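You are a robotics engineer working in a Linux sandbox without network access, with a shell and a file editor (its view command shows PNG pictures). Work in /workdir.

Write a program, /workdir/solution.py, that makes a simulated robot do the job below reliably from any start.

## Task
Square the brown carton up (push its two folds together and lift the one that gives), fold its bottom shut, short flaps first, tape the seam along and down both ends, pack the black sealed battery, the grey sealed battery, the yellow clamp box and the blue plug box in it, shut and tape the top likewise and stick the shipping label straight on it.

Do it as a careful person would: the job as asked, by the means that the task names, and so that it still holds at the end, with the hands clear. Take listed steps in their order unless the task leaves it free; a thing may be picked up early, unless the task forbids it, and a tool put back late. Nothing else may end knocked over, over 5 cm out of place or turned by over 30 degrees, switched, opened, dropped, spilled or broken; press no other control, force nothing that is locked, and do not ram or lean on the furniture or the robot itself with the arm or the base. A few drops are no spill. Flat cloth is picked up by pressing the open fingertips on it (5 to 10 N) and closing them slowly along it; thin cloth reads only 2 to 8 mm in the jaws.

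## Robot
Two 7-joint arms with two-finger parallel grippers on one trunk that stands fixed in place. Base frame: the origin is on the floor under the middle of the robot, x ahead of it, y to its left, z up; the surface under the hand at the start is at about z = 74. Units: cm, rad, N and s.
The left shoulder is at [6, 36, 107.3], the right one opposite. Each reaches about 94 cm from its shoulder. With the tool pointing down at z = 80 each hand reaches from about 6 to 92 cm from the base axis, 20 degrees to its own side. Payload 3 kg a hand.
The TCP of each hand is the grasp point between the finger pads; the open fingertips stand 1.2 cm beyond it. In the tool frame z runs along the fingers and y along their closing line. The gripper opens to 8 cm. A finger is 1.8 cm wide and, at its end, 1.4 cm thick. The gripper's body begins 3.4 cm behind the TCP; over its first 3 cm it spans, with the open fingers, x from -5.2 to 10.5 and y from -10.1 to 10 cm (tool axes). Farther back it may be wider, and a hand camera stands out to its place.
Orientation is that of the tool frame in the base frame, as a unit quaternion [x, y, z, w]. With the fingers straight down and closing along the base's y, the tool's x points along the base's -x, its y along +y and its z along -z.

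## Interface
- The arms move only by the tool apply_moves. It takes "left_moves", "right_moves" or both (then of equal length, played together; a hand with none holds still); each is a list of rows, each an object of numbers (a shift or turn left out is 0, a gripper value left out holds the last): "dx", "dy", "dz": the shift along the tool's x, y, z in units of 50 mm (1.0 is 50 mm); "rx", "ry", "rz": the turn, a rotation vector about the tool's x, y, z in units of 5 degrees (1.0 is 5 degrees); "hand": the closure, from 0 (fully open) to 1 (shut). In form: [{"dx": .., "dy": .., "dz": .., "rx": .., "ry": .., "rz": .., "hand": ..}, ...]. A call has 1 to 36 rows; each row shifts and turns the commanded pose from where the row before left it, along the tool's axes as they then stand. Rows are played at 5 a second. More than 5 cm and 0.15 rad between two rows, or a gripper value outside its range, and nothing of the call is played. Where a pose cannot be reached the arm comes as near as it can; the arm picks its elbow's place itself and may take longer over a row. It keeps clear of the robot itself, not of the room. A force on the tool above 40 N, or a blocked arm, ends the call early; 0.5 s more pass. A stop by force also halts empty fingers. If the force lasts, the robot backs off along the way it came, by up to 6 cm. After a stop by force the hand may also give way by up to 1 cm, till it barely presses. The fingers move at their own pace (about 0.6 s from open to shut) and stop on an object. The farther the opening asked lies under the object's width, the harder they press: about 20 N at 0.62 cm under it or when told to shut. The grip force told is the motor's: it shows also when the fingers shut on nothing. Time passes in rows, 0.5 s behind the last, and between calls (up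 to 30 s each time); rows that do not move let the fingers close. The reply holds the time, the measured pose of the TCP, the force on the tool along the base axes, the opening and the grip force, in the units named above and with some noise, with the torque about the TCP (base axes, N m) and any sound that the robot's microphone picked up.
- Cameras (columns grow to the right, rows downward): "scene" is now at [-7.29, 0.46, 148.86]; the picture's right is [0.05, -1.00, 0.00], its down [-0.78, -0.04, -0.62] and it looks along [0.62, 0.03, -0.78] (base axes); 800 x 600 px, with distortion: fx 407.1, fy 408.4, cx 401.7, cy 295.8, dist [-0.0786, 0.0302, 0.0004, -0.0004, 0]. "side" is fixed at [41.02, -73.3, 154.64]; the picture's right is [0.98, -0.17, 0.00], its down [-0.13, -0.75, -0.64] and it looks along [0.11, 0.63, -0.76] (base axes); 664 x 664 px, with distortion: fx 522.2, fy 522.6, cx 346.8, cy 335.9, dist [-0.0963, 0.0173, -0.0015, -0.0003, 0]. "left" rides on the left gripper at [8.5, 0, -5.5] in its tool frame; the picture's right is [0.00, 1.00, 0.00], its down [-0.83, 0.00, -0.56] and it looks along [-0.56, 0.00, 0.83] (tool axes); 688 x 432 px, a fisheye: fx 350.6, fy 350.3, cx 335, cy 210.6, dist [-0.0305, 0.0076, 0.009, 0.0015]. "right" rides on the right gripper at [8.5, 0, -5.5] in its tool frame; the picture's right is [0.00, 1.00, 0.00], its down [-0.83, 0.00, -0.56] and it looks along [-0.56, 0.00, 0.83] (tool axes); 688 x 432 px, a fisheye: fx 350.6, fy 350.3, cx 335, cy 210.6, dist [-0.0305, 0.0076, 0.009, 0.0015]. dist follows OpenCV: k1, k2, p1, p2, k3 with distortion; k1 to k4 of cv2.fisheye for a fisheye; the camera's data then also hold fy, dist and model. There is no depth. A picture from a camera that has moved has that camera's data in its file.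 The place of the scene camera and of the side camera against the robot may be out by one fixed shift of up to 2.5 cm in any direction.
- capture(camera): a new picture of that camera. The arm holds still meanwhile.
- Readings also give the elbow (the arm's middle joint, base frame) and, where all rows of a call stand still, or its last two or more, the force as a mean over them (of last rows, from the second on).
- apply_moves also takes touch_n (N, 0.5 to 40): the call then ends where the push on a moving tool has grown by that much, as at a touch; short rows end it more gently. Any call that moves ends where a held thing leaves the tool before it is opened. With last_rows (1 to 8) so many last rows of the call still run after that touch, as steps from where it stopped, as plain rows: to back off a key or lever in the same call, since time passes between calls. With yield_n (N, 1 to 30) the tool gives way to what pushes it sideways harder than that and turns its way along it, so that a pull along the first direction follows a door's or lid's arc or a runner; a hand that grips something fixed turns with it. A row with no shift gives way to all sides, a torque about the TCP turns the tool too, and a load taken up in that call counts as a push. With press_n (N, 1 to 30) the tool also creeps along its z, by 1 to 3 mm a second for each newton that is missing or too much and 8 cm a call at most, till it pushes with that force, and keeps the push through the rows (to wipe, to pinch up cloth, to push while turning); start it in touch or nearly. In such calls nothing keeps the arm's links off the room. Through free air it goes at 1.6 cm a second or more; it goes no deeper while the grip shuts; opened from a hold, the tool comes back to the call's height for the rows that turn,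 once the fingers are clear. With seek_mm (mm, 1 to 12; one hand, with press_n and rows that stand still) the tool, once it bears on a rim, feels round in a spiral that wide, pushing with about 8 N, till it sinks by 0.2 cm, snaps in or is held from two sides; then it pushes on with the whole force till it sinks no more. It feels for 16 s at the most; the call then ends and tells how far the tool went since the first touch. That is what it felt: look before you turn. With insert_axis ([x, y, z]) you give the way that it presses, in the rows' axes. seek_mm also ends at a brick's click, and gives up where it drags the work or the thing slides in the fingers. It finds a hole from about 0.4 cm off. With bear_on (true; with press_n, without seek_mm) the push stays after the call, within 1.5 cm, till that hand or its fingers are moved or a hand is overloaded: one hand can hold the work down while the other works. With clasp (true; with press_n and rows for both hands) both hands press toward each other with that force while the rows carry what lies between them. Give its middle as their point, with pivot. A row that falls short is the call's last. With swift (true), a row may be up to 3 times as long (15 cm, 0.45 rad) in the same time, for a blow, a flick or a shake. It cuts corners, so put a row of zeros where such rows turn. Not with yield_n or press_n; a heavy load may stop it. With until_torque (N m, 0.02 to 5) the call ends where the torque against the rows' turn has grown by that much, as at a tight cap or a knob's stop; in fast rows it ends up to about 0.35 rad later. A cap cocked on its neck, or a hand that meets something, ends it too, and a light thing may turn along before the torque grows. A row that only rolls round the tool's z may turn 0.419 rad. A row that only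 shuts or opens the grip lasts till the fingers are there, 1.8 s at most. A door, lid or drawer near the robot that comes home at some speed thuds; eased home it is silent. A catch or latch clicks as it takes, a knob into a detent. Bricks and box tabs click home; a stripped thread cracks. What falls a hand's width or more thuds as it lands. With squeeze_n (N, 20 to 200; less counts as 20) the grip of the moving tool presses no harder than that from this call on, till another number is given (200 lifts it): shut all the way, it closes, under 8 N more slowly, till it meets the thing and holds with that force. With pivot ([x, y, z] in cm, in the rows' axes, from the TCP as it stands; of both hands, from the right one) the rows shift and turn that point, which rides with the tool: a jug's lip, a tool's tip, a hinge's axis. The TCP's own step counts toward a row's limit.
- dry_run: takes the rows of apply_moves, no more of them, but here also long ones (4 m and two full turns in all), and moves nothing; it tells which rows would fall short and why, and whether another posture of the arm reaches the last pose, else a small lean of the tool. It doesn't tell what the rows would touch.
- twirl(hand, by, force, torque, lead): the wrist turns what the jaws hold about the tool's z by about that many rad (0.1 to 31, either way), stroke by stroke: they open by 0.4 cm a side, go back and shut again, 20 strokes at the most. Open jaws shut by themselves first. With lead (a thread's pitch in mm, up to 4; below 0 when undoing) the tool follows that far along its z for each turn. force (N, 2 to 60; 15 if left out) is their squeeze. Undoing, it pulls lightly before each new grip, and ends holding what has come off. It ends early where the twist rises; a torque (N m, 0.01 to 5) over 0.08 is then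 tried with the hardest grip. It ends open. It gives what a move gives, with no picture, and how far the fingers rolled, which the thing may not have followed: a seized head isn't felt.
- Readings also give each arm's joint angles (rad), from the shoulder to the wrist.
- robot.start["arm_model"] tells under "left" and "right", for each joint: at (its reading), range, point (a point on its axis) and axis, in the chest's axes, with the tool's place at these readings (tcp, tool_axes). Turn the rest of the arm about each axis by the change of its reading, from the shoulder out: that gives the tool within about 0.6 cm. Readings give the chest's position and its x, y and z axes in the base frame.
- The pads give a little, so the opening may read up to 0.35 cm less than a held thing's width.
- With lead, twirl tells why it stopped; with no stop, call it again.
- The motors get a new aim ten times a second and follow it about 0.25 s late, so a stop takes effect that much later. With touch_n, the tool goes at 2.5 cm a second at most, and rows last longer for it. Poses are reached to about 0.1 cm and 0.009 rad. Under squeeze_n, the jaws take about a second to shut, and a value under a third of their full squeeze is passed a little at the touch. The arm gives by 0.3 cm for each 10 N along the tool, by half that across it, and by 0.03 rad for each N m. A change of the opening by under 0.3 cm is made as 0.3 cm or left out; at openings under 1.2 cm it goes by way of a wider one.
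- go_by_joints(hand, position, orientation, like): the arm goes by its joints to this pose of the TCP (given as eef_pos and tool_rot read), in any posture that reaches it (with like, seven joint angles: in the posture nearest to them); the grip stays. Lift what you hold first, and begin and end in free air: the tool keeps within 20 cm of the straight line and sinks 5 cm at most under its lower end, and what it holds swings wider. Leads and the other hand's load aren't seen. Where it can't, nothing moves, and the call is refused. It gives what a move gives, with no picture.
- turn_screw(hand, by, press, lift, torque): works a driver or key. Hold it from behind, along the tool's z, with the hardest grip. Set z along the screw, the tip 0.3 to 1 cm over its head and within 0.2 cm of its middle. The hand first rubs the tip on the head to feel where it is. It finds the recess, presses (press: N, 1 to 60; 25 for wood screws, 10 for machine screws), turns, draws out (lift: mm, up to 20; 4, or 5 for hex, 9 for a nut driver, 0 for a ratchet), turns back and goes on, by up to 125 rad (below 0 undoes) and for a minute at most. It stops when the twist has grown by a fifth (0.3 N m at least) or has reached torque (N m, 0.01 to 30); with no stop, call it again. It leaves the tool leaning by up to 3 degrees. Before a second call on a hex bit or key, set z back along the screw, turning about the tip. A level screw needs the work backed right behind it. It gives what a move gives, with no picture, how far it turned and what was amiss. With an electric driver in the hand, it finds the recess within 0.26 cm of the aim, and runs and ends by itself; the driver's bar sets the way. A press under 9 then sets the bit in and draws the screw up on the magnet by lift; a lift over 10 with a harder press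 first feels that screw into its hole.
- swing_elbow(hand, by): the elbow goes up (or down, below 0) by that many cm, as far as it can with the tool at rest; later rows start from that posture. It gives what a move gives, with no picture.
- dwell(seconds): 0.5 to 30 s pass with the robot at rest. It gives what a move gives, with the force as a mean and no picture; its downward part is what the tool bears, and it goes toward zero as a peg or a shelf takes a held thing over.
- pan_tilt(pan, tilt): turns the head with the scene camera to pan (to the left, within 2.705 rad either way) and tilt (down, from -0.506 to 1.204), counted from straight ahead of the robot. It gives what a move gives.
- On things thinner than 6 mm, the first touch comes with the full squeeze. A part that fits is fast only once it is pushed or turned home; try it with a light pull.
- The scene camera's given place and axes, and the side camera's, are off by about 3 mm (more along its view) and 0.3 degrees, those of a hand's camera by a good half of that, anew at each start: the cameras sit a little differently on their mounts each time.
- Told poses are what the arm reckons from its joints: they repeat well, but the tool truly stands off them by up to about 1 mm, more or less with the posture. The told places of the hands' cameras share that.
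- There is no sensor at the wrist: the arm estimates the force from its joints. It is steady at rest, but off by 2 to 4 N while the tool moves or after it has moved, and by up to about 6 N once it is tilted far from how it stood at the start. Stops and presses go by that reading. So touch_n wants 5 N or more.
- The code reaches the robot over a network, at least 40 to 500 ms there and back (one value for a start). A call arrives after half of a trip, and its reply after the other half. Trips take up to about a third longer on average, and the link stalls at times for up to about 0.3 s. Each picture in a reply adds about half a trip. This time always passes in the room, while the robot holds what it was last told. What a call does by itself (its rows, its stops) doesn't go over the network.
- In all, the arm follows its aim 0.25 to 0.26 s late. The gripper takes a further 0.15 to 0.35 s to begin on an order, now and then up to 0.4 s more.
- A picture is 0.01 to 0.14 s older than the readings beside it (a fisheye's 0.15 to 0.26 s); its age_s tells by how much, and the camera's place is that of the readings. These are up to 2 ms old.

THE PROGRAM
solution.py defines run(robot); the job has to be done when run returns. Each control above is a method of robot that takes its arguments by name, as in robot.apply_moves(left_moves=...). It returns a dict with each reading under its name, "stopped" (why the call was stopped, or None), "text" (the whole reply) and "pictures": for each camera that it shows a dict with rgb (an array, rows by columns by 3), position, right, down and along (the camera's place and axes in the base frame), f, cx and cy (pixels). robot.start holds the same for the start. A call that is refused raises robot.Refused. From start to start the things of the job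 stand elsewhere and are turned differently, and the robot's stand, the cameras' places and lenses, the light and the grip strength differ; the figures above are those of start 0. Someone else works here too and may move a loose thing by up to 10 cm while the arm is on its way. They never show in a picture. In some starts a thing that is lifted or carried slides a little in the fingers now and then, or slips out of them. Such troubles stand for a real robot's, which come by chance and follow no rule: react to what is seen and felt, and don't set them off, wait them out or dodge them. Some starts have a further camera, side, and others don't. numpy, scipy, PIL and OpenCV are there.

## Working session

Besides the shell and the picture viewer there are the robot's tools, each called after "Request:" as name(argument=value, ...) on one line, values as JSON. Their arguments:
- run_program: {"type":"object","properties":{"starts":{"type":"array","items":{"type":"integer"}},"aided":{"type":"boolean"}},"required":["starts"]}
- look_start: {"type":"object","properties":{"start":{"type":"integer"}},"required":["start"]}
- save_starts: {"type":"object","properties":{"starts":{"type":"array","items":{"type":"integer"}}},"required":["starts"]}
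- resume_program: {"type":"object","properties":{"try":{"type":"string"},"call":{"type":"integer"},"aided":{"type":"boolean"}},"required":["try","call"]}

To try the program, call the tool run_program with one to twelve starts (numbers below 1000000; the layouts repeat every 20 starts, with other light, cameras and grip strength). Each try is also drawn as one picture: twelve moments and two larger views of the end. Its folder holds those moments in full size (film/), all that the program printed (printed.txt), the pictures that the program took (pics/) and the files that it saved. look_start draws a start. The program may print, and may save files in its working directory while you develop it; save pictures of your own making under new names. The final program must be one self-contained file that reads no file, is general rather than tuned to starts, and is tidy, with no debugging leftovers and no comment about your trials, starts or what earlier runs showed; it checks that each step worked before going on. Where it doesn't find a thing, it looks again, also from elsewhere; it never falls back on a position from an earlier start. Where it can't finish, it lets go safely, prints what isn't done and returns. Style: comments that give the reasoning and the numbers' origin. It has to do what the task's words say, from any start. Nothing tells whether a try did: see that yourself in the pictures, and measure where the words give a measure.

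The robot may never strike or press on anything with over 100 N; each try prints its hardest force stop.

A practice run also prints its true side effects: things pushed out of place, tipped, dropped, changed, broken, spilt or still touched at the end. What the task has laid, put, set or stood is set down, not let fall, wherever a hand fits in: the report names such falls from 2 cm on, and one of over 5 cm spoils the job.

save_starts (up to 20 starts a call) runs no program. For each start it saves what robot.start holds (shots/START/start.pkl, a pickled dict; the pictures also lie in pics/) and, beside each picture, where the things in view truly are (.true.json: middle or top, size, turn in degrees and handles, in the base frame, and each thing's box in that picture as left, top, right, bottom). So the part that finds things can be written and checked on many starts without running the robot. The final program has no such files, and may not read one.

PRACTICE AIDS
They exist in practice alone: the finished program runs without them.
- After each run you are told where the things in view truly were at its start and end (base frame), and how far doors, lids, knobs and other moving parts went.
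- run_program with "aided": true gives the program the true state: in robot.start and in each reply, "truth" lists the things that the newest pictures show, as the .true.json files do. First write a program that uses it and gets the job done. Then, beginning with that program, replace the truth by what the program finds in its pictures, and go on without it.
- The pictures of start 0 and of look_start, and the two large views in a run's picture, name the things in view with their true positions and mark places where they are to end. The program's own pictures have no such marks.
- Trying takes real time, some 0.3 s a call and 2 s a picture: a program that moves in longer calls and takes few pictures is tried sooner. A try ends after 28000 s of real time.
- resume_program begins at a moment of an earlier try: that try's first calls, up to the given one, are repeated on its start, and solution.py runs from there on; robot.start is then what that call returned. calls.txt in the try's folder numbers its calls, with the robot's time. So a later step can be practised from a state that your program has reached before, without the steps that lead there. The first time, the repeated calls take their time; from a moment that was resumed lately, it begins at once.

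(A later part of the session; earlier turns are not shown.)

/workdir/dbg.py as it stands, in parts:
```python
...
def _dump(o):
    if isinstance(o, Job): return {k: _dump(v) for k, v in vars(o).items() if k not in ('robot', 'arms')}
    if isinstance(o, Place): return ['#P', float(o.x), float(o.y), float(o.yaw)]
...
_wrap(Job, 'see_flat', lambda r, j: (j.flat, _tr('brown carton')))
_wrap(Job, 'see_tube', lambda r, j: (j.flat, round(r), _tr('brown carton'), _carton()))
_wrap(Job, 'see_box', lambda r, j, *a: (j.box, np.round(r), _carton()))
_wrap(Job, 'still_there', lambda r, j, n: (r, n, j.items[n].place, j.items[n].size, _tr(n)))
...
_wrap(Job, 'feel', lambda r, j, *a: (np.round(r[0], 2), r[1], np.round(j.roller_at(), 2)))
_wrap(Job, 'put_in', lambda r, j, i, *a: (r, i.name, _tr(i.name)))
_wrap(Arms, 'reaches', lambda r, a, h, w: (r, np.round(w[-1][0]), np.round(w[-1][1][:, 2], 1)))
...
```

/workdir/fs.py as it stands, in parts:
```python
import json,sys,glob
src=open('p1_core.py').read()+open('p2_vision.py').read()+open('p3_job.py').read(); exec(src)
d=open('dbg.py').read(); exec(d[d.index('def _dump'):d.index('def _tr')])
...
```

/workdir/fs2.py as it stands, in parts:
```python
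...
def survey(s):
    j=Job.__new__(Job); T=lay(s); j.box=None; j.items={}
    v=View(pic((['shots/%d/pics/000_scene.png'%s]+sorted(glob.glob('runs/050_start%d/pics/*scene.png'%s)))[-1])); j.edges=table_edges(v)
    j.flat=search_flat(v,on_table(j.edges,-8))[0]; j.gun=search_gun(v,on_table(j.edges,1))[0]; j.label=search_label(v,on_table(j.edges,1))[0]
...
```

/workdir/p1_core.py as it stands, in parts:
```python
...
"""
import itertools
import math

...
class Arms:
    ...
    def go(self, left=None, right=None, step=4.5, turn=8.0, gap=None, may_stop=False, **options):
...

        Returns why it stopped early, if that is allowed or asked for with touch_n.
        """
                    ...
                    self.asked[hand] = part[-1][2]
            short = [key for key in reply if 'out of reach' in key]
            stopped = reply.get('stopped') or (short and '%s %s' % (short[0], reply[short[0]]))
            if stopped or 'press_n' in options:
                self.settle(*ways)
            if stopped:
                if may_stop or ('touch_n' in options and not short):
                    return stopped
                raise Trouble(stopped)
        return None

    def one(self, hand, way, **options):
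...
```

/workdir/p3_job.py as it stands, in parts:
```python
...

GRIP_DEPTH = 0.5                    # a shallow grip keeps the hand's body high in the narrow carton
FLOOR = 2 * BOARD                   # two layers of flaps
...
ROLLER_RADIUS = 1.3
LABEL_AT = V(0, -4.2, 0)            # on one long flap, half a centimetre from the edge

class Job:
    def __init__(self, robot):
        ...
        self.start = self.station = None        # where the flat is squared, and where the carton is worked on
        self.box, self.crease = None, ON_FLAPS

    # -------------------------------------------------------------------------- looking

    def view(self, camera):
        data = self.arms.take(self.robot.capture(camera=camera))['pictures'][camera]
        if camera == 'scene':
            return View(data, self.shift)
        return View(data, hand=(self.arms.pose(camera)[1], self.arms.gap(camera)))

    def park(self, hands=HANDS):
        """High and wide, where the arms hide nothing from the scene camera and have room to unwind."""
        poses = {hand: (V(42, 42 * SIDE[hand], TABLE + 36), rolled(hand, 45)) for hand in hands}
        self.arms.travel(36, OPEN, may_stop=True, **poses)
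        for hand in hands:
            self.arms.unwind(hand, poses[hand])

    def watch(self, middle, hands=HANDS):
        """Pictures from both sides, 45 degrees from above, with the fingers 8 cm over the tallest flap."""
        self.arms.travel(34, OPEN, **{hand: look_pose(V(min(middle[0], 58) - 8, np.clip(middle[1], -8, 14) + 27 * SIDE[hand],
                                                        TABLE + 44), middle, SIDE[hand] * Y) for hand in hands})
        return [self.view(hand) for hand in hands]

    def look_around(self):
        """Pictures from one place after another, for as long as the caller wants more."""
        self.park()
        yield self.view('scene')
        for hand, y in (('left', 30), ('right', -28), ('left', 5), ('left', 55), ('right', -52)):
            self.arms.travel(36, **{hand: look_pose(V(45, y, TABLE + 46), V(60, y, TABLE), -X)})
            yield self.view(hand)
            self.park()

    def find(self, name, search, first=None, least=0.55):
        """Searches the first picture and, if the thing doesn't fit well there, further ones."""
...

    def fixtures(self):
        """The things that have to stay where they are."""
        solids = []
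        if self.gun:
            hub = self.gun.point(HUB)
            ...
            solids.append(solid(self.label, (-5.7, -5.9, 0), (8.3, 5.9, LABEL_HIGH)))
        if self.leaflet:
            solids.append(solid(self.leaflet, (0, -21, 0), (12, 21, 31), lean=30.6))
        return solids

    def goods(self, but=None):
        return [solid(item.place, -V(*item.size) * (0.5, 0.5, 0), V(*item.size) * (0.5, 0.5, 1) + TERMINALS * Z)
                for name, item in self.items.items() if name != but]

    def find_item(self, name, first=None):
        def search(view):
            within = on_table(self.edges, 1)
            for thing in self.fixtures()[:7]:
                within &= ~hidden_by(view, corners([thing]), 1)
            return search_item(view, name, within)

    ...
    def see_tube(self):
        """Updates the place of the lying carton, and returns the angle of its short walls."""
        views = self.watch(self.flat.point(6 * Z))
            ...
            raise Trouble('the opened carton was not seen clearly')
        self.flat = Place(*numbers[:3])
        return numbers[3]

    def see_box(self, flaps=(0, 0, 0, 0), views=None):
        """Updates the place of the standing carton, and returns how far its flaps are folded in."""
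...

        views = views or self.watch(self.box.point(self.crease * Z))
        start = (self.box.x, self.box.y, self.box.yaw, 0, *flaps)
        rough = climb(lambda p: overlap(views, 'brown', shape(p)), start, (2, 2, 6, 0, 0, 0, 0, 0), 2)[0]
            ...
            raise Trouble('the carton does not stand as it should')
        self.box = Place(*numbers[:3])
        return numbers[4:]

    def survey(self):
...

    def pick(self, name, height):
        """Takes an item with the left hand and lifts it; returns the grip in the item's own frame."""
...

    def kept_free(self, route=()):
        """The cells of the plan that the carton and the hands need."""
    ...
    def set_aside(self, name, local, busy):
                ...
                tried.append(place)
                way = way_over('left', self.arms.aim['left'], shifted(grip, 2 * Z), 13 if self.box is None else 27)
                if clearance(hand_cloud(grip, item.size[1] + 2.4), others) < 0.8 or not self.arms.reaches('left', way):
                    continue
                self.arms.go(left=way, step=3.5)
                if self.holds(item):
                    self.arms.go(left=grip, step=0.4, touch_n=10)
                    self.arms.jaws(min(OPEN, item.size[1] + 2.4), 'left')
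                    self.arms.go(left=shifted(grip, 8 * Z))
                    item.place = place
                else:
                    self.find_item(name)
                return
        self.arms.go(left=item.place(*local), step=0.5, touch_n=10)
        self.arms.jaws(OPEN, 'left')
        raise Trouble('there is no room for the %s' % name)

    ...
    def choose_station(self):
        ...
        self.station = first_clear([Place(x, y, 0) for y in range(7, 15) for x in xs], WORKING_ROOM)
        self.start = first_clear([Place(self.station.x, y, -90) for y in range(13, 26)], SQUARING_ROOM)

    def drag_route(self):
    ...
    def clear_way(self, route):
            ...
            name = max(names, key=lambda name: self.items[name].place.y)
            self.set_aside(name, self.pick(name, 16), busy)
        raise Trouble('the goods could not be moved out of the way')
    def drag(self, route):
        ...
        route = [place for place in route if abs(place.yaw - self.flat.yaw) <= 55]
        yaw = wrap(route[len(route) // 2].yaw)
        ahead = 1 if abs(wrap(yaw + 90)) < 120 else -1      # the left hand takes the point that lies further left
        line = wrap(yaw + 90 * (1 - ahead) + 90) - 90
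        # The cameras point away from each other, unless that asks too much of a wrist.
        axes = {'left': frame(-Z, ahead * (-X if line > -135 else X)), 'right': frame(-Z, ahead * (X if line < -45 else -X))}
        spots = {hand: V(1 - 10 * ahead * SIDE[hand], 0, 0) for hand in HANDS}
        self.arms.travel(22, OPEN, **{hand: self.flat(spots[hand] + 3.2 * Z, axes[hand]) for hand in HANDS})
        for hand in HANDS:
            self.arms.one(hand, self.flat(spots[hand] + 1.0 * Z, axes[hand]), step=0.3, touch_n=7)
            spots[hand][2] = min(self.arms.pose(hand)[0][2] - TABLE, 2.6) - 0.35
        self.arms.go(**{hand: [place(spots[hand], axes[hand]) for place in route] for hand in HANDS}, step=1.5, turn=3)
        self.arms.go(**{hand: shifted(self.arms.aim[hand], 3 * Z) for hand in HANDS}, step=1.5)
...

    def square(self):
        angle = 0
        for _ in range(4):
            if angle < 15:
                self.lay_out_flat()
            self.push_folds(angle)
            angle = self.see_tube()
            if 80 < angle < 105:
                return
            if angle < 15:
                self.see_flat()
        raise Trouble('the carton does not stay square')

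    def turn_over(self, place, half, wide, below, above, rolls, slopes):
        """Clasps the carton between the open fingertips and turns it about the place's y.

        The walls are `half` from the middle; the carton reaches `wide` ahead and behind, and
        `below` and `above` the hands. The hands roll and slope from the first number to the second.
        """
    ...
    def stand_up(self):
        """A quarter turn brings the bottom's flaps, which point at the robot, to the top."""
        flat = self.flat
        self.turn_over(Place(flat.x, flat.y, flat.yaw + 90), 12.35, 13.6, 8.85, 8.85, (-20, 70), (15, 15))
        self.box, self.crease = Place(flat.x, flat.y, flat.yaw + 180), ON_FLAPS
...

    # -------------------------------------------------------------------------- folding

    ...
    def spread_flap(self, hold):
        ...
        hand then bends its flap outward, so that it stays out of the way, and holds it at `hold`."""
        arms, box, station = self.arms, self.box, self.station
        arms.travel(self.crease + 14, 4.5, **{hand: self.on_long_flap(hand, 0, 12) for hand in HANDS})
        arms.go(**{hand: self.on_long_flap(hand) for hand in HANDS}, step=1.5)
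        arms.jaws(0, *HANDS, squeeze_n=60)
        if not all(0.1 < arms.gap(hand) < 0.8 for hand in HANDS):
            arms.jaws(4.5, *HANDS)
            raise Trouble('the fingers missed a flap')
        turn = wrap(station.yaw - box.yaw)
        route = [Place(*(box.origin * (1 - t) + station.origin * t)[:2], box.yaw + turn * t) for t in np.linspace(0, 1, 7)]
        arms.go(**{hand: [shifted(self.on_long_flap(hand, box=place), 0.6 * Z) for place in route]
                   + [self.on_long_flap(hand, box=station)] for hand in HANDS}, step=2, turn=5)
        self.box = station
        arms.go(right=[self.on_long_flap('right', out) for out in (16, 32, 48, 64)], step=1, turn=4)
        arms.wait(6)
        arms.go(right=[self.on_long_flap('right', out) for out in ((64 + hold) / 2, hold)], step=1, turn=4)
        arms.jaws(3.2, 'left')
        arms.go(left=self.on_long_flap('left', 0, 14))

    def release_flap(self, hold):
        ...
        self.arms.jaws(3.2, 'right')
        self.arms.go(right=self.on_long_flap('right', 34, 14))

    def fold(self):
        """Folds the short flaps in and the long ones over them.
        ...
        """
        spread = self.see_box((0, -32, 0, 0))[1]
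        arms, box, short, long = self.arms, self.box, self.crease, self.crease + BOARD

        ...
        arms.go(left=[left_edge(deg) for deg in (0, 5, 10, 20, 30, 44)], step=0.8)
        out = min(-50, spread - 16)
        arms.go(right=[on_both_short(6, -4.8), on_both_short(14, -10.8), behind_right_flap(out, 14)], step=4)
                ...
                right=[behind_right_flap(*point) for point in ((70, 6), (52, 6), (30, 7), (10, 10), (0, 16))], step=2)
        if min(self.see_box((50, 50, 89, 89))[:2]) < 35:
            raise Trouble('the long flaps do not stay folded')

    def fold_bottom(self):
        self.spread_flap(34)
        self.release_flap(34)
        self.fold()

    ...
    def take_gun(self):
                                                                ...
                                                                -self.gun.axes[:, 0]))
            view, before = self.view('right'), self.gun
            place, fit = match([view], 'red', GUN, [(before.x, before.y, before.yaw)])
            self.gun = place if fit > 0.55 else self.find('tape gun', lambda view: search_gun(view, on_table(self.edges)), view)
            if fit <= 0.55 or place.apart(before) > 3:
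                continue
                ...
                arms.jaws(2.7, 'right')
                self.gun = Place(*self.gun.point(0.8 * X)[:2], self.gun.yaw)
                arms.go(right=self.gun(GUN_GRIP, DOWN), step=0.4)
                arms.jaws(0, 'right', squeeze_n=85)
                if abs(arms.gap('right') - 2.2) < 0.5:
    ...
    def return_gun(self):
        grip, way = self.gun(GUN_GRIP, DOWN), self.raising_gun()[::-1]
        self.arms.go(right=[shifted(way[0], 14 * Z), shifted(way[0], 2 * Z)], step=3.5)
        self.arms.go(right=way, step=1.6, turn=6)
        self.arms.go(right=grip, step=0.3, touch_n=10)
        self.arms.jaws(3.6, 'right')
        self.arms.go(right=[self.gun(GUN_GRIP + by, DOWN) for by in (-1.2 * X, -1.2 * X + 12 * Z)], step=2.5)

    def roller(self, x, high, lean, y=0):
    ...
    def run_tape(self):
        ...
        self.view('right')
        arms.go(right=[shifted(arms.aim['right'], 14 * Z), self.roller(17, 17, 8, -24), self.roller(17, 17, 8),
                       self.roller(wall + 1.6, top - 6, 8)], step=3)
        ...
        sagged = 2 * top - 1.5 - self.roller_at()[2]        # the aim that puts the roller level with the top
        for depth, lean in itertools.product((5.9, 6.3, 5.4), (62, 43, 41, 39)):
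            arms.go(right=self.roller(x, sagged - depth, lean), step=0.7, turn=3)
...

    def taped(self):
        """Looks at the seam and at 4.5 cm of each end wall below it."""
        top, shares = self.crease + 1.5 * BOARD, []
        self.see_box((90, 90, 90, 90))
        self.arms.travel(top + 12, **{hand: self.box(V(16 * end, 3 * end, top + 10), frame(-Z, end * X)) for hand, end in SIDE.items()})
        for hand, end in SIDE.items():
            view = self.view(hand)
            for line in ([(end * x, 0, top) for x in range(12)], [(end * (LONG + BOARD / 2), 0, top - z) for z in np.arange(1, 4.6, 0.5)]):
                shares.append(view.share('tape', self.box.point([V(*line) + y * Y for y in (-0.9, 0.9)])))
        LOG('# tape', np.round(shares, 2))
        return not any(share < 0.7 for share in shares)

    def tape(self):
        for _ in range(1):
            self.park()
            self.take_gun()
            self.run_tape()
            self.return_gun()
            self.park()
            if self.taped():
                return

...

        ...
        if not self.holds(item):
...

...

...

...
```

View /workdir/v/a.png

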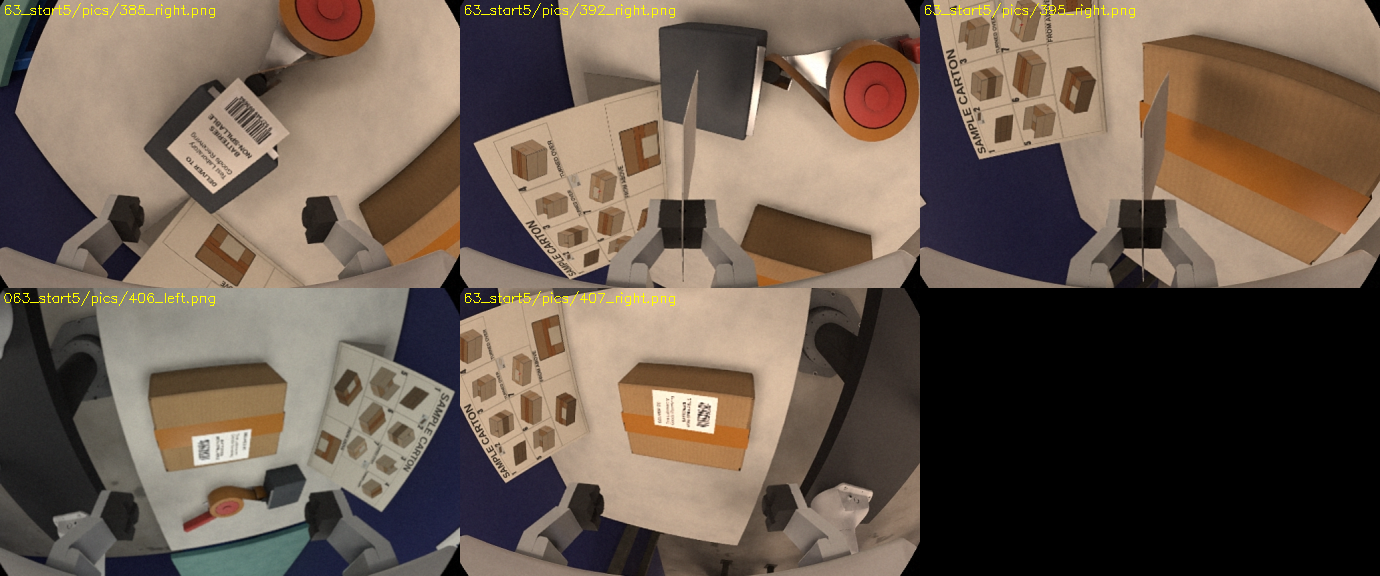

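```bash
cd /workdir && cp p1_core.py v/p1_old.py && cp p3_job.py v/p3_old.py && cat > ed.py <<'EOF'
def edit(f,*pairs):
    s=open(f).read()
    for a,b in zip(pairs[::2],pairs[1::2]):
        assert s.count(a)==1,(s.count(a),a)
        s=s.replace(a,b)
    open(f,'w').write(s)
def between(f,a,b,new):
    s=open(f).read(); assert s.count(a)==1,(s.count(a),a); i=s.index(a); k=s.index(b,i) if b else len(s)
    open(f,'w').write(s[:i]+new+s[k:])
EOF
python3 - <<'EOF'
from ed import *
edit('p1_core.py','import itertools\n','import contextlib\nimport itertools\n',
'''            short = [key for key in reply if 'out of reach' in key]
            stopped = reply.get('stopped') or (short and '%s %s' % (short[0], reply[short[0]]))
            if stopped or 'press_n' in options:
                self.settle(*ways)
            if stopped:
                if may_stop or ('touch_n' in options and not short):
                    return stopped
                raise Trouble(stopped)
        return None
''','''            stopped, short = reply.get('stopped'), any('out of reach' in key for key in reply)
            missed = short and not stopped and not all(map(self.near_aim, ways))
            if stopped or short or 'press_n' in options:
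                self.settle(*ways)
            if missed and not may_stop:
                raise Trouble('a pose is out of reach')
            if stopped and not may_stop and 'touch_n' not in options:
                raise Trouble(stopped)
            if stopped or missed:
                return True
        return False

    def near_aim(self, hand):
        """The robot keeps a wide margin round itself; a fingertip's width less serves as well."""
        (position, axes), aim = self.pose(hand), self.aim[hand]
        return np.linalg.norm(position - aim[0]) < 1.4 and angle_between(axes, aim[1]) < 5
''',
'Returns why it stopped early, if that is allowed or asked for with touch_n.','Returns whether it stopped early, if that is allowed or asked for with touch_n.')

f='p3_job.py'
edit(f,'''        self.box, self.crease = None, ON_FLAPS

    # ---''','''        self.box, self.crease = None, ON_FLAPS
        self.opened = 0.0           # the angle of the lying carton's short walls; None if it isn't known
        self.free = HANDS           # the hands that hold no flap
        self.put_back = {}          # for a hand that carries something, how to set that down

    # -------------------------------------------------------------------------- after trouble

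    def let_go(self):
        """Sets down what the hands carry and takes them out of the way, an empty hand first."""
        arms, failures = self.arms, (Trouble, self.robot.Refused)
        arms.settle(*HANDS)
        self.free = HANDS
        for hand in sorted(HANDS, key=lambda hand: hand in self.put_back):
            put_back = self.put_back.pop(hand, None)
            with contextlib.suppress(*failures):
                if put_back and arms.gap(hand) > 1.5:
                    put_back()
            with contextlib.suppress(*failures):
                arms.jaws(min(OPEN, arms.gap(hand) + 2.5), hand)
                arms.one(hand, backed(arms.aim[hand], 6), step=2, may_stop=True)
                self.park([hand])

    def attempt(self, step, look_again, times=3):
        """Runs a step; after trouble the hands let go, and it starts over from a fresh look."""
        for _ in range(times - 1):
            try:
                return step()
            except (Trouble, self.robot.Refused):
                self.let_go()
                look_again()
        return step()

    # ---''',
'''    def park(self, hands=HANDS):
        """High and wide, where the arms hide nothing from the scene camera and have room to unwind."""
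        poses = {hand: (V(42, 42 * SIDE[hand], TABLE + 36), rolled(hand, 45)) for hand in hands}
        self.arms.travel(36, OPEN, may_stop=True, **poses)
        for hand in hands:
            self.arms.unwind(hand, poses[hand])

    def watch(self, middle, hands=HANDS):
        """Pictures from both sides, 45 degrees from above, with the fingers 8 cm over the tallest flap."""
        self.arms.travel(34, OPEN, **{hand: look_pose(V(min(middle[0], 58) - 8, np.clip(middle[1], -8, 14) + 27 * SIDE[hand],
                                                        TABLE + 44), middle, SIDE[hand] * Y) for hand in hands})
        return [self.view(hand) for hand in hands]
''','''    def park(self, hands=None):
        """High and wide, where the arms hide nothing from the scene camera and have room to unwind."""
        poses = {hand: (V(42, 42 * SIDE[hand], TABLE + 36), rolled(hand, 45)) for hand in hands or self.free}
        self.arms.travel(36, OPEN, may_stop=True, **poses)
        for hand, pose in poses.items():
            self.arms.unwind(hand, pose)

    def watch(self, middle):
        """Pictures from both sides, 45 degrees from above, with the fingers 8 cm over the tallest flap.

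        The scene camera stands in for a hand that is busy.
        """
        between = V(min(middle[0], 58) - 8, np.clip(middle[1], -8, 14), TABLE + 44)
        self.arms.travel(34, OPEN, may_stop=True, **{hand: look_pose(between + 27 * SIDE[hand] * Y, middle, SIDE[hand] * Y)
                                                     for hand in self.free})
        return [self.view(hand if hand in self.free else 'scene') for hand in HANDS]
''',
'''            self.arms.travel(36, **{hand: look_pose(V(45, y, TABLE + 46), V(60, y, TABLE), -X)})
            yield self.view(hand)
            self.park()
''','''            if hand in self.free:
                self.arms.travel(36, may_stop=True, **{hand: look_pose(V(45, y, TABLE + 46), V(60, y, TABLE), -X)})
                yield self.view(hand)
                self.park()
''',
'''    def fixtures(self):
        """The things that have to stay where they are."""
        solids = []
''','''    def tools(self):
        """The tape gun (handle, head and roll) and the label's feeder, as solids."""
        solids = []
''',
'''        if self.leaflet:
            solids.append(solid(self.leaflet, (0, -21, 0), (12, 21, 31), lean=30.6))
        return solids
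''','''        return solids

    def fixtures(self):
        """The things that have to stay where they are."""
        return self.tools() + [solid(self.leaflet, (0, -21, 0), (12, 21, 31), lean=30.6)]
''',
'self.fixtures()[:7]:','self.tools():',
'''            within = on_table(self.edges, 1)
            for thing''','''            within = on_table(self.edges, 1)
            if self.box:
                within &= ~hidden_by(view, self.box.point(block((-LONG, -SHORT, 0), (LONG, SHORT, self.crease))), 1)
            for thing''',
'''        """Updates the place of the lying carton, and returns the angle of its short walls."""''',
'''        """Updates the place of the lying carton and the angle of its short walls."""''',
'''        self.flat = Place(*numbers[:3])
        return numbers[3]
''','''        self.flat, self.opened = Place(*numbers[:3]), numbers[3]
''',
'def see_box(self, flaps=(0, 0, 0, 0), views=None):','def see_box(self, flaps=(0, 0, 0, 0)):',
'views = views or self.watch(self.box.point(self.crease * Z))','views = self.watch(self.box.point(self.crease * Z))',
)
between(f,'    def pick(self, name, height):','    def kept_free','''    def pick(self, name):
        """Takes an item with the left hand and lifts it; returns the grip in the item's own frame."""
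        arms = self.arms
        for _ in range(8):
            grip, before = self.choose_grip(name), self.items[name].place
            arms.travel(self.carrying_height(), OPEN, left=backed(grip, 11))
            if not self.still_there(name):
                continue
            item = self.items[name]
            local = V(0, 0, item.size[2] - GRIP_DEPTH), before.axes.T @ grip[1]
            grip, opening = item.place(*local), min(OPEN, item.size[1] + 2.4)
            arms.go(left=backed(grip, 4.5), gap=opening)
            if not arms.go(left=grip, step=0.5, touch_n=12):
                arms.jaws(0, 'left', squeeze_n=60 if 'battery' in name else 20)         # the boxes are thin card
                self.put_back['left'] = lambda: self.set_down(item, local, item.place)
                if self.holds(item) and not arms.go(left=shifted(grip, 8 * Z), step=2, may_stop=True) and self.holds(item):
                    return local
                del self.put_back['left']
            arms.jaws(opening, 'left')
            arms.go(left=backed(grip, 11))
        raise Trouble('the %s could not be picked up' % name)

    def carrying_height(self):
        """Of the TCP, so that an item passes over the other goods or over the carton's open flaps."""
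        return 14 if self.box is None else 27

    def carry(self, item, goal):
        """Returns whether the item is still in the fingers there."""
        arms = self.arms
        stopped = arms.go(left=way_over('left', arms.aim['left'], goal, self.carrying_height()), step=3.5, may_stop=True)
        if stopped and arms.gap('left') > 1.5:
            arms.wait(1)                                    # fingers that have lost it are still closing
            if self.holds(item):
                raise Trouble('the %s could not be carried to its place' % item.name)
        if stopped or not self.holds(item):
            self.put_back.pop('left', None)
            return False
        return True

    def set_down(self, item, local, place):
        """Returns whether the item arrived. It may have slid in the fingers, so the table is felt for."""
        grip = place(*local)
        if not self.carry(item, shifted(grip, 2.5 * Z)):
            return False
        self.arms.go(left=grip, step=0.4, touch_n=10)
        self.arms.jaws(min(OPEN, item.size[1] + 2.4), 'left')
        self.put_back.pop('left', None)
        self.arms.go(left=shifted(grip, 8 * Z))
        item.place = place
        return True

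''')
edit(f,'''                way = way_over('left', self.arms.aim['left'], shifted(grip, 2 * Z), 13 if self.box is None else 27)
                if clearance(hand_cloud(grip, item.size[1] + 2.4), others) < 0.8 or not self.arms.reaches('left', way):
                    continue
                self.arms.go(left=way, step=3.5)
                if self.holds(item):
                    self.arms.go(left=grip, step=0.4, touch_n=10)
                    self.arms.jaws(min(OPEN, item.size[1] + 2.4), 'left')
                    self.arms.go(left=shifted(grip, 8 * Z))
                    item.place = place
                else:
                    self.find_item(name)
                return
        self.arms.go(left=item.place(*local), step=0.5, touch_n=10)
        self.arms.jaws(OPEN, 'left')
        raise''','''                way = way_over('left', self.arms.aim['left'], grip, self.carrying_height())
                if clearance(hand_cloud(grip, item.size[1] + 2.4), others) > 0.8 and self.arms.reaches('left', way):
                    if not self.set_down(item, local, place):
                        self.find_item(name)
                    return
        raise''',
'self.pick(name, 16)','self.pick(name)',
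'''        self.start = first_clear([Place(self.station.x, y, -90) for y in range(13, 26)], SQUARING_ROOM)
''','''        # Squaring takes 32 cm to the left, and beyond that the goods need 17 cm of table.
        first = int(np.clip(self.edges[3] - 49, 5, 13))
        self.start = first_clear([Place(self.station.x, y, -90) for y in range(first, 26)], SQUARING_ROOM)
''',
'''        yaw = wrap(route[len(route) // 2].yaw)
        ahead = 1 if abs(wrap(yaw + 90)) < 120 else -1      # the left hand takes the point that lies further left
        line = wrap(yaw + 90 * (1 - ahead) + 90) - 90
        # The cameras point away from each other, unless that asks too much of a wrist.
        axes = {'left': frame(-Z, ahead * (-X if line > -135 else X)), 'right': frame(-Z, ahead * (X if line < -45 else -X))}
        spots = {hand: V(1 - 10 * ahead * SIDE[hand], 0, 0) for hand in HANDS}
''','''        yaw = wrap(route[len(route) // 2].yaw)
        ahead = 1 if abs(wrap(yaw + 90)) < 120 else -1      # the left hand takes the point that lies further left
        axes, spots = {}, {}
        for hand, side in SIDE.items():
            # The cameras point away from each other, as far as the wrists allow. Hands that stand
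            # one behind the other also keep to their own sides.
            away = frame(-Z, -ahead * side * X)
            rolls = [swing_and_roll(hand, place.axes @ away)[1] for place in route]
            axes[hand] = rot(Z, side * max(0, max(rolls) - 130)) @ away
            spots[hand] = V(1 - 10 * ahead * side, 4 * side * cos(self.flat.yaw), 0)
''')
between(f,'    def square(self):','    def turn_over','''    def square(self):
        for _ in range(4):
            if self.opened < 15:
                self.lay_out_flat()
            elif 80 < self.opened < 105:
                return
            self.push_folds(self.opened)
            self.see_lying()
        if not 80 < self.opened < 105:
            raise Trouble('the carton does not stay square')

    def see_lying(self):
        self.box = None
        self.see_tube()
        if self.opened < 15:
            self.see_flat()

''')
edit(f,"self.opened = 0.0           # the angle of the lying carton's short walls; None if it isn't known","self.opened = 0.0           # the angle of the lying carton's short walls",
'''        flat = self.flat
        self.turn_over(Place''','''        self.square()
        flat = self.flat
        self.turn_over(Place''',
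'''        arms.jaws(3.2, 'left')
        arms.go(left=self.on_long_flap('left', 0, 14))
''','''        self.free = ('left',)
        arms.jaws(3.2, 'left')
        arms.go(left=self.on_long_flap('left', 0, 14))
''',
'''        self.arms.go(right=self.on_long_flap('right', 34, 14))
''','''        self.arms.go(right=self.on_long_flap('right', 34, 14))
        self.free = HANDS
''',
'''        if not all(0.1 < arms.gap(hand) < 0.8 for hand in HANDS):
            arms.jaws(4.5, *HANDS)
''','''        if not all(0.1 < arms.gap(hand) < 0.8 for hand in HANDS):
''',
'''        self.spread_flap(34)
        self.release_flap(34)
''','''        self.attempt(lambda: self.spread_flap(34), self.see_box)
        self.release_flap(34)
''',
'''                self.gun = Place(*self.gun.point(0.8 * X)[:2], self.gun.yaw)
                arms.go(right=self.gun(GUN_GRIP, DOWN), step=0.4)
''','''                arms.go(right=self.gun(GUN_GRIP + 0.8 * X, DOWN), step=0.4)
''',
'''                    self.view('right')
                    return
                arms.jaws(4, 'right')
''','''                    self.put_back['right'] = self.return_gun
                    return
                arms.jaws(4, 'right')
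''',
'''        self.arms.go(right=[shifted(way[0], 14 * Z), shifted(way[0], 2 * Z)], step=3.5)
        self.arms.go(right=way, step=1.6, turn=6)
        self.arms.go(right=grip, step=0.3, touch_n=10)
        self.arms.jaws(3.6, 'right')
        self.arms.go(right=[self.gun(GUN_GRIP + by, DOWN) for by in (-1.2 * X, -1.2 * X + 12 * Z)], step=2.5)
''','''        clear = shifted(arms.aim['right'], max(0, self.crease + 5 - self.roller_at()[2]) * Z)
        arms.go(right=[clear, shifted(way[0], 14 * Z), shifted(way[0], 2 * Z)], step=3.5)
        arms.go(right=way, step=1.6, turn=6)
        arms.go(right=grip, step=0.3, touch_n=10)
        arms.jaws(3.6, 'right')
        self.put_back.pop('right', None)
        arms.go(right=[self.gun(GUN_GRIP + by, DOWN) for by in (-1.2 * X, -1.2 * X + 12 * Z)], step=2.5)
''',
'        grip, way = self.gun(GUN_GRIP, DOWN), self.raising_gun()[::-1]','        arms, grip, way = self.arms, self.gun(GUN_GRIP, DOWN), self.raising_gun()[::-1]',
'''        self.view('right')
        arms.go(right=[shifted(arms.aim['right'], 14 * Z)''','''        arms.go(right=[shifted(arms.aim['right'], 14 * Z)''',
'(62, 43, 41, 39)','(62, 43, 40, 37, 34)')
between(f,'    def taped(self):','    def put_in','''    def taped(self):
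        """Looks at the seam and at 4.5 cm of each end wall below it."""
        top, shares = self.crease + 1.5 * BOARD, []
        self.see_box((90, 90, 90, 90))
        self.arms.travel(top + 12, may_stop=True,
                         **{hand: self.box(V(16 * end, 3 * end, top + 10), frame(-Z, end * X)) for hand, end in SIDE.items()})
        for hand, end in SIDE.items():
            view = self.view(hand)
            seam = [(end * x, 0, top) for x in range(12)]
            wall = [(end * (LONG + BOARD / 2), 0, top - z) for z in np.arange(1, 4.6, 0.5)]
            shares += [view.share('tape', self.box.point([V(*line) + y * Y for y in (-0.9, 0.9)])) for line in (seam, wall)]
        return not any(share < 0.7 for share in shares)

    def tape(self):
        self.park()
        self.take_gun()
        self.run_tape()
        self.return_gun()
        self.park()
        if not self.taped():
            raise Trouble('the tape does not lie along the whole seam and down both ends')

    # -------------------------------------------------------------------------- packing

''')
edit(f,'''        arms.go(left=way_over('left', arms.aim['left'], inside(0, 27, y=-3.5), 27), step=4)
        if not self.holds(item):
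            return False
        arms.go(left=[inside(0, 12, y=-3.5), inside(end * 0.8, above + 1.5), inside(x, down + 2, end * lean)], step=2, turn=5)
        arms.go(left=inside(x, down - 0.05, end * lean), step=0.4, touch_n=12)
''','''        if not self.carry(item, inside(0, 27, y=-3.5)):
            return
        if not arms.go(left=[inside(0, 12, y=-3.5), inside(end * 0.8, above + 1.5)], step=2, may_stop=True):
            arms.go(left=[inside(x, down + 2, end * lean), inside(x, down - 0.05, end * lean)], step=0.4, turn=3, touch_n=12)
        elif self.holds(item) and arms.aim['left'][0][2] > TABLE + above + 3:
            raise Trouble('the %s does not go into the carton' % item.name)
        self.put_back.pop('left')
''',
'''            arms.go(left=inside(end * 1.3, low, -4 if lean > 10 else 0), step=0.6, turn=4)
            if opening:
''','''            blocked = arms.go(left=inside(end * 1.3, low, -4 if lean > 10 else 0), step=0.5, turn=4, touch_n=20)
            if opening and not blocked:
''',
'''                arms.go(left=inside(-end * 0.9, low), step=1)
''','''                arms.go(left=inside(-end * 0.9, low), step=0.5, touch_n=12)
''',
'''                arms.go(left=[inside(-end * 3.1, above - 0.4, -end * 20), inside(-end * 3.1, low + 1.1, -end * 20)], step=1, turn=5)
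                arms.go(left=inside(-end, low + 0.7), step=0.5, turn=4)
''','''                arms.go(left=[inside(-end * 3.1, above - 0.4, -end * 20), inside(-end * 3.1, low + 1.1, -end * 20),
                              inside(-end, low + 0.7)], step=0.5, turn=4, touch_n=15)
''')
between(f,"        arms.go(left=[inside(0, above), inside(0, 11, y=-3.3)",'    # -------------------------------------------------------------------------- labelling','''        arms.go(left=[inside(0, above), inside(0, 11, y=-3.3), inside(0, 27, y=-3.3)], step=3)

    def covered(self):
        """The area (cm2) in the carton where no card shows from above, at the height of the goods' tops."""
        self.arms.travel(27, OPEN, left=self.box(V(0, 1, 27), frame(-Z, Y)))
        grid = [(x, y, 4.5) for x in np.arange(-11.5, 11.6, 0.5) for y in np.arange(-8, 8.1, 0.5)]
        return (1 - self.view('left').share('brown', self.box.point(grid))) * len(grid) / 4

    def pack_item(self, name, end, lean, opening):
        before = self.covered()
        for _ in range(5):
            local, item = self.pick(name), self.items[name]
            if abs(local[1][2, 0]) > 0.1:                   # taken at a slant, it would not go in upright
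                self.set_aside(name, local, self.kept_free())
                continue
            self.put_in(item, end, lean, opening)
            if self.covered() - before > 0.4 * item.size[0] * min(item.size[1:]):
                del self.items[name]
                return
            self.find_item(name)
        raise Trouble('the %s could not be packed' % name)

    def pack(self):
        """The right hand holds its flap out of the way, and the carton with it, while the left one packs."""
        self.spread_flap(52)
        self.see_box((0, -52, 0, 0))
        for name, *how in PACKING:
            if name in self.items:
                self.pack_item(name, *how)
        self.release_flap(52)

''')
edit(f,'''        arms.go(right=[shifted(held, ahead * forward + up * Z) for ahead, up in ((1, 2), (2, 5), (2, 9), (0, 14))], step=1.2)
        self.view('right')
''','''        arms.go(right=[shifted(held, ahead * forward + up * Z) for ahead, up in ((1, 2), (2, 5), (2, 9), (0, 14))], step=1.2)
        bed = cloud(((-1, -3, LABEL_HIGH), (5, 3, LABEL_HIGH)))
        if self.view('right').share('white', self.label.point(bed)) > 0.6:
            raise Trouble('the label is still on its feeder')
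''',
'''        self.park()
        self.take_label()
''','''        self.park()
        self.attempt(self.take_label, lambda: self.see_box(SHUT))
''',
'''        arms.go(right=hanging(1, 13, 40), step=3)
        self.view('right')
''','''        arms.go(right=hanging(1, 13, 40), step=3)
''',
'''        arms.go(right=hanging(0, 14, 0), step=3)
        self.see_box((90, 90, 90, 90))
''','''        arms.go(right=hanging(0, 14, 0), step=3)
        views = self.watch(self.box.point(top * Z))
        (_, _, yaw), fit = refine(views, 'white', standing(LABEL + top * Z), (place.x, place.y, place.yaw), (2, 2, 15),
                                  (2, 1.2, 0.8, 0.5, 0.35))
        LOG('# label', yaw - place.yaw, fit)
        if fit < 0.5 or abs(yaw - place.yaw) > 6:
            raise Trouble('the label is not seen to lie flat and straight on the carton')
''',
'        self.see_box((90, 90, 90, 90))\n','        self.see_box(SHUT)\n',
'LABEL_AT = V(0, -4.2, 0) ','SHUT = (90, 90, 90, 90)             # the flaps\' angles\nLABEL_AT = V(0, -4.2, 0) ')
between(f,'    def steps(self):',None,'''    def steps(self):
        def step(work, look_again):
            return lambda: self.attempt(work, look_again)

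        tape = step(self.tape, lambda: self.see_box(SHUT))
        return [('finding the things', self.survey),
                ('squaring the carton up', step(self.square, self.see_lying)),
                ('standing it up', step(self.stand_up, self.see_lying)),
                ('folding the bottom', self.fold_bottom),
                ('taping the bottom', tape),
                ('turning the carton over', step(self.turn_upright, lambda: self.see_box(SHUT))),
                ('packing it', step(self.pack, self.see_box)),
                ('folding the top', self.fold),
                ('taping the top', tape),
                ('sticking the label on', self.stick_label)]


def run(robot):
    job = Job(robot)
    steps = job.steps()
    for done, (_, step) in enumerate(steps):
        try:
            step()
        except (Trouble, robot.Refused) as why:
            job.let_go()
            print('Stopped: %s. Not done: %s.' % (why, ', '.join(name for name, _ in steps[done:])))
            return
    job.park()
''')
edit('dbg.py',"if k not in ('robot', 'arms')}","if k not in ('robot', 'arms', 'put_back')}",
"_wrap(Job, 'see_tube', lambda r, j: (j.flat, round(r),","_wrap(Job, 'covered', lambda r, j: round(r))\n_wrap(Job, 'taped', lambda r, j: r)\n_lg = Job.let_go\ndef _let_go(j):\n    e = _sys.exc_info()[1]; LOG('TROUBLE', repr(e)[:120], [f.name + ':' + str(f.lineno - _J0) for f in _tb.extract_tb(e.__traceback__)][-4:]); _lg(j)\nJob.let_go = _let_go\n_wrap(Job, 'see_tube', lambda r, j: (j.flat, round(j.opened),",
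"lambda r, j, i, *a: (r, i.name, _tr(i.name))","lambda r, j, i, *a: (i.name, _tr(i.name))")
EOF
./mk && sed -i "s#runs/050_start%d/pics/\*scene.png'%s)))\[-1\]#runs/050_start%d/pics/003_scene.png'%s)))[-1]#" fs2.py && rm lays.json && python3 fs2.py | cut -c1-150
```

```text
0 [ 31 108 -86  54] (43.6, -7.0, -81.5 deg) (52.0, 7.0, 0.0 deg) start 5 gun (49.8, -50.6, 31.3 deg) yel:509 gre:327 bla:124 blu:83
1 [ 20  98 -69  70] (41.8, 9.2, -82.7 deg) (50.0, 7.0, 0.0 deg) start 14 gun (38.1, -34.2, 34.6 deg) blu:1343 gre:1211 bla:899 yel:702
2 [ 25 104 -70  72] (43.2, 9.0, -74.7 deg) (52.0, 7.0, 0.0 deg) start 14 gun (43.6, -32.9, 33.2 deg) gre:1443 yel:1248 blu:1266 bla:1005
3 [ 23 102 -76  64] (41.5, 4.8, -93.8 deg) (52.0, 7.0, 0.0 deg) start 13 gun (41.8, -42.7, 35.4 deg) yel:863 gre:771 blu:556 bla:467
4 [ 26 104 -76  64] (53.7, 1.8, -122.0 deg) (52.0, 7.0, 0.0 deg) start 13 gun (44.2, -43.0, 34.3 deg) yel:691 blu:594 gre:566 bla:281
5 [ 30 108 -64  76] (47.8, 14.5, -85.5 deg) (52.0, 7.0, 0.0 deg) start 18 gun (48.2, -29.8, 35.6 deg) yel:1127 bla:953 blu:775
6 [ 29 107 -76  64] (61.8, -4.2, -169.1 deg) (52.0, 7.0, 0.0 deg) start 13 gun (47.8, -41.3, 35.3 deg) blu:831 gre:703 bla:429 yel:490
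7 [ 20  98 -75  66] (36.0, 11.0, -89.3 deg) (51.0, 7.0, 0.0 deg) start 13 gun (38.8, -45.7, 32.9 deg) blu:1038 bla:782 gre:688 yel:648
8 [ 37 114 -70  70] (68.8, 13.6, -161.8 deg) (52.0, 7.0, 0.0 deg) start 13 gun (59.3, -40.3, 12.7 deg) blu:885 gre:749 yel:494 bla:262
9 [ 21  98 -65  74] (44.4, 18.1, -46.0 deg) (52.0, 7.0, 0.0 deg) start 18 gun (39.7, -34.1, 33.3 deg) yel:1179 blu:1131 gre:1055 bla:749
10 [ 35 113 -85  55] (54.0, -8.6, -100.0 deg) (52.0, 7.0, 0.0 deg) start 6 gun (54.1, -52.7, 32.1 deg) blu:528 yel:348 gre:182 bla:56
11 [ 21 100 -68  73] (44.0, 9.4, -92.3 deg) (50.0, 7.0, 0.0 deg) start 18 gun (39.4, -33.4, 34.8 deg) blu:1144 bla:973 gre:1001 yel:725
12 [ 22 101 -78  62] (36.6, -1.4, -73.3 deg) (48.0, 7.0, 0.0 deg) start 13 gun (40.6, -42.9, 36.1 deg) blu:885 gre:670 yel:390 bla:303
13 [ 22  98 -74  66] (36.9, 7.9, -89.9 deg) (52.0, 7.0, 0.0 deg) start 13 gun (39.5, -39.3, 35.5 deg) bla:867 yel:836 gre:678 blu:653
14 [ 23 100 -70  70] (44.0, 1.8, 12.9 deg) (52.0, 7.0, 0.0 deg) start 15 gun (43.7, -36.8, 43.8 deg) yel:1014 blu:930 gre:887 bla:775
15 [ 28 106 -79  62] (48.0, 3.4, -60.3 deg) (49.0, 8.0, 0.0 deg) start 14 gun (46.5, -45.6, 32.2 deg) blu:394 gre:206 bla:74 yel:87
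16 [ 32 110 -68  72] (52.4, 10.8, -56.1 deg) (52.0, 7.0, 0.0 deg) start 17 gun (50.3, -33.9, 35.7 deg) bla:737 blu:692 gre:664 yel:623
17 [ 36 109 -68  72] (58.3, 10.2, -89.3 deg) (51.0, 7.0, 0.0 deg) start 13 gun (54.5, -33.9, 35.3 deg) gre:922 bla:832 yel:620
18 [ 36 114 -80  60] (57.9, -2.0, -88.5 deg) (52.0, 12.0, 0.0 deg) start 10 gun (54.7, -46.4, 35.9 deg) yel:520 blu:308 gre:156 bla:24
19 [ 28 106 -72  69] (40.1, 10.8, -76.2 deg) (52.0, 7.0, 0.0 deg) start 13 gun (47.0, -35.3, 30.7 deg) bla:979 gre:901 blu:883 yel:577
```

```bash
cd /workdir && python3 - <<'EOF'
from ed import *
f='p3_job.py'
between(f,'    def turn_over(self','    # -------------------------------------------------------------------------- folding','''    def turn_over(self, place, look_again, half, wide, below, above, rolls, slopes):
        """Clasps the carton between the open fingertips and turns it about the y of `place()`.

        The walls are `half` from the middle; the carton reaches `wide` ahead and behind, and
        `below` and `above` the hands. The hands roll and slope from the first number to the second.
        """
        arms, whole = self.arms, rolls[1] - rolls[0]

        def hands(deg, off, lift):
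            slope = slopes[0] + (slopes[1] - slopes[0]) * deg / whole
            high = wide * sin(deg) + max(below * cos(deg), -above * cos(deg)) + lift
            return {hand: place()(V(0, side * (half + off + 0.9 * abs(sin(slope))), high),
                                  rot(Y, rolls[0] + deg) @ frame(-side * Y, Z) @ rot(Y, -slope), TIP)
                    for hand, side in SIDE.items()}

        def squeeze():
            return (arms.force('left') - arms.force('right')) @ place().axes[:, 1] / 2

        def clasp():
            self.park()
            arms.travel(32, 7.2, **hands(0, 5.5, 5))
            arms.go(**hands(0, 1.0, 0), step=2)
            free = squeeze()
            for off in (-0.4, -0.6, -0.8, -1.0):            # each arm gives 0.4 cm to 13 N
                arms.go(**hands(0, off, 0), step=0.4)
                if squeeze() - free > 8:
                    return off
            raise Trouble('the hands did not get hold of the carton')

        off = self.attempt(clasp, look_again)
        poses = [hands(deg, off, 1.3) for deg in range(0, whole + 1, 15)]
        arms.go(**{hand: [pose[hand] for pose in poses] for hand in HANDS}, step=2, turn=5)
        poses = [hands(whole, off, 0.1), hands(whole, 0.8, 0.1)]
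        arms.go(**{hand: [pose[hand] for pose in poses] for hand in HANDS}, step=0.4)
        arms.go(**hands(whole, 5.5, 5), step=2)
        self.park()

    def stand_up(self):
        """A quarter turn brings the bottom's flaps, which point at the robot, to the top."""
        def look_again():
            self.see_lying()
            self.square()

        self.turn_over(lambda: Place(self.flat.x, self.flat.y, self.flat.yaw + 90), look_again,
                       12.35, 13.6, 8.85, 8.85, (-20, 70), (15, 15))
        self.box, self.crease = Place(self.flat.x, self.flat.y, self.flat.yaw + 180), ON_FLAPS
        self.see_box(UPRIGHT)

    def turn_upright(self):
        self.turn_over(lambda: self.box, self.see_box, 8.85, 12.35, 11.2, 7.6, (-180, 0), (-30, 22))
        self.crease = ON_BOTTOM
        self.see_box(UPRIGHT)

''')
edit(f,'''    def see_lying(self):
        self.box = None
''','''    def see_lying(self):
''',
'''    def see_box(self, flaps=(0, 0, 0, 0)):
        """Updates the place of the standing carton, and returns how far its flaps are folded in."""
''','''    def see_box(self, flaps=None):
        """Updates the place of the standing carton and how far its flaps are folded in, from a guess at those."""
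''','start = (self.box.x, self.box.y, self.box.yaw, 0, *flaps)','start = (self.box.x, self.box.y, self.box.yaw, 0, *(flaps or self.flaps))',
'''        self.box = Place(*numbers[:3])
        return numbers[4:]
''','''        self.box, self.flaps = Place(*numbers[:3]), tuple(numbers[4:])
''',
'self.box, self.crease = None, ON_FLAPS\n','self.box, self.crease, self.flaps = None, ON_FLAPS, UPRIGHT\n',
"SHUT = (90, 90, 90, 90)             # the flaps' angles\n","",
"GRIP_DEPTH = 0.5 ","""# How far the left, the right, the far and the near flap are folded in. One that was bent outward stays at 32.
UPRIGHT, SPREAD, SHUT = (0, 0, 0, 0), (0, -32, 0, 0), (90, 90, 90, 90)

GRIP_DEPTH = 0.5 """,
'''        spread = self.see_box((0, -32, 0, 0))[1]
''','''        self.see_box(SPREAD)
''','out = min(-50, spread - 16)','out = min(-50, self.flaps[1] - 16)',
'''        if min(self.see_box((50, 50, 89, 89))[:2]) < 35:
''','''        self.see_box((50, 50, 89, 89))
        if min(self.flaps[:2]) < 35:
''',
'''        self.spread_flap(52)
        self.see_box((0, -52, 0, 0))
''','''        self.spread_flap(52)
        self.see_box((0, -52, 0, 0))
        self.flaps = SPREAD
''',
'self.attempt(self.take_label, lambda: self.see_box(SHUT))','self.attempt(self.take_label, self.see_box)',
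'tape = step(self.tape, lambda: self.see_box(SHUT))','tape = step(self.tape, self.see_box)',
"step(self.stand_up, self.see_lying)","self.stand_up","step(self.turn_upright, lambda: self.see_box(SHUT))","self.turn_upright",
)
between(f,'        arms, box, station = self.arms, self.box, self.station\n','        self.free = (\'left\',)','''        arms, box, station = self.arms, self.box, self.station
        outs = {'left': 0, 'right': -self.flaps[1] if self.flaps[1] < -15 else 0}
        arms.travel(self.crease + 14, 4.5, **{hand: self.on_long_flap(hand, outs[hand], 12) for hand in HANDS})
        arms.go(**{hand: self.on_long_flap(hand, outs[hand]) for hand in HANDS}, step=1.5)
        arms.jaws(0, *HANDS, squeeze_n=60)
        if not all(0.1 < arms.gap(hand) < 0.8 for hand in HANDS):
            raise Trouble('the fingers missed a flap')
        turn = wrap(station.yaw - box.yaw)
        route = [Place(*(box.origin * (1 - t) + station.origin * t)[:2], box.yaw + turn * t) for t in np.linspace(0, 1, 7)]
        arms.go(**{hand: [shifted(self.on_long_flap(hand, outs[hand], box=place), 0.6 * Z) for place in route]
                   + [self.on_long_flap(hand, outs[hand], box=station)] for hand in HANDS}, step=2, turn=5)
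        self.box, self.flaps = station, SPREAD
        arms.go(right=[self.on_long_flap('right', out) for out in (16, 32, 48, 64) if out > outs['right']], step=1, turn=4)
        arms.wait(6)
        arms.go(right=[self.on_long_flap('right', out) for out in ((64 + hold) / 2, hold)], step=1, turn=4)
''')
edit('dbg.py',"(j.box, np.round(r), _carton())","(j.box, np.round(j.flaps), _carton())")
EOF
./mk
```

```text
(no output)
```

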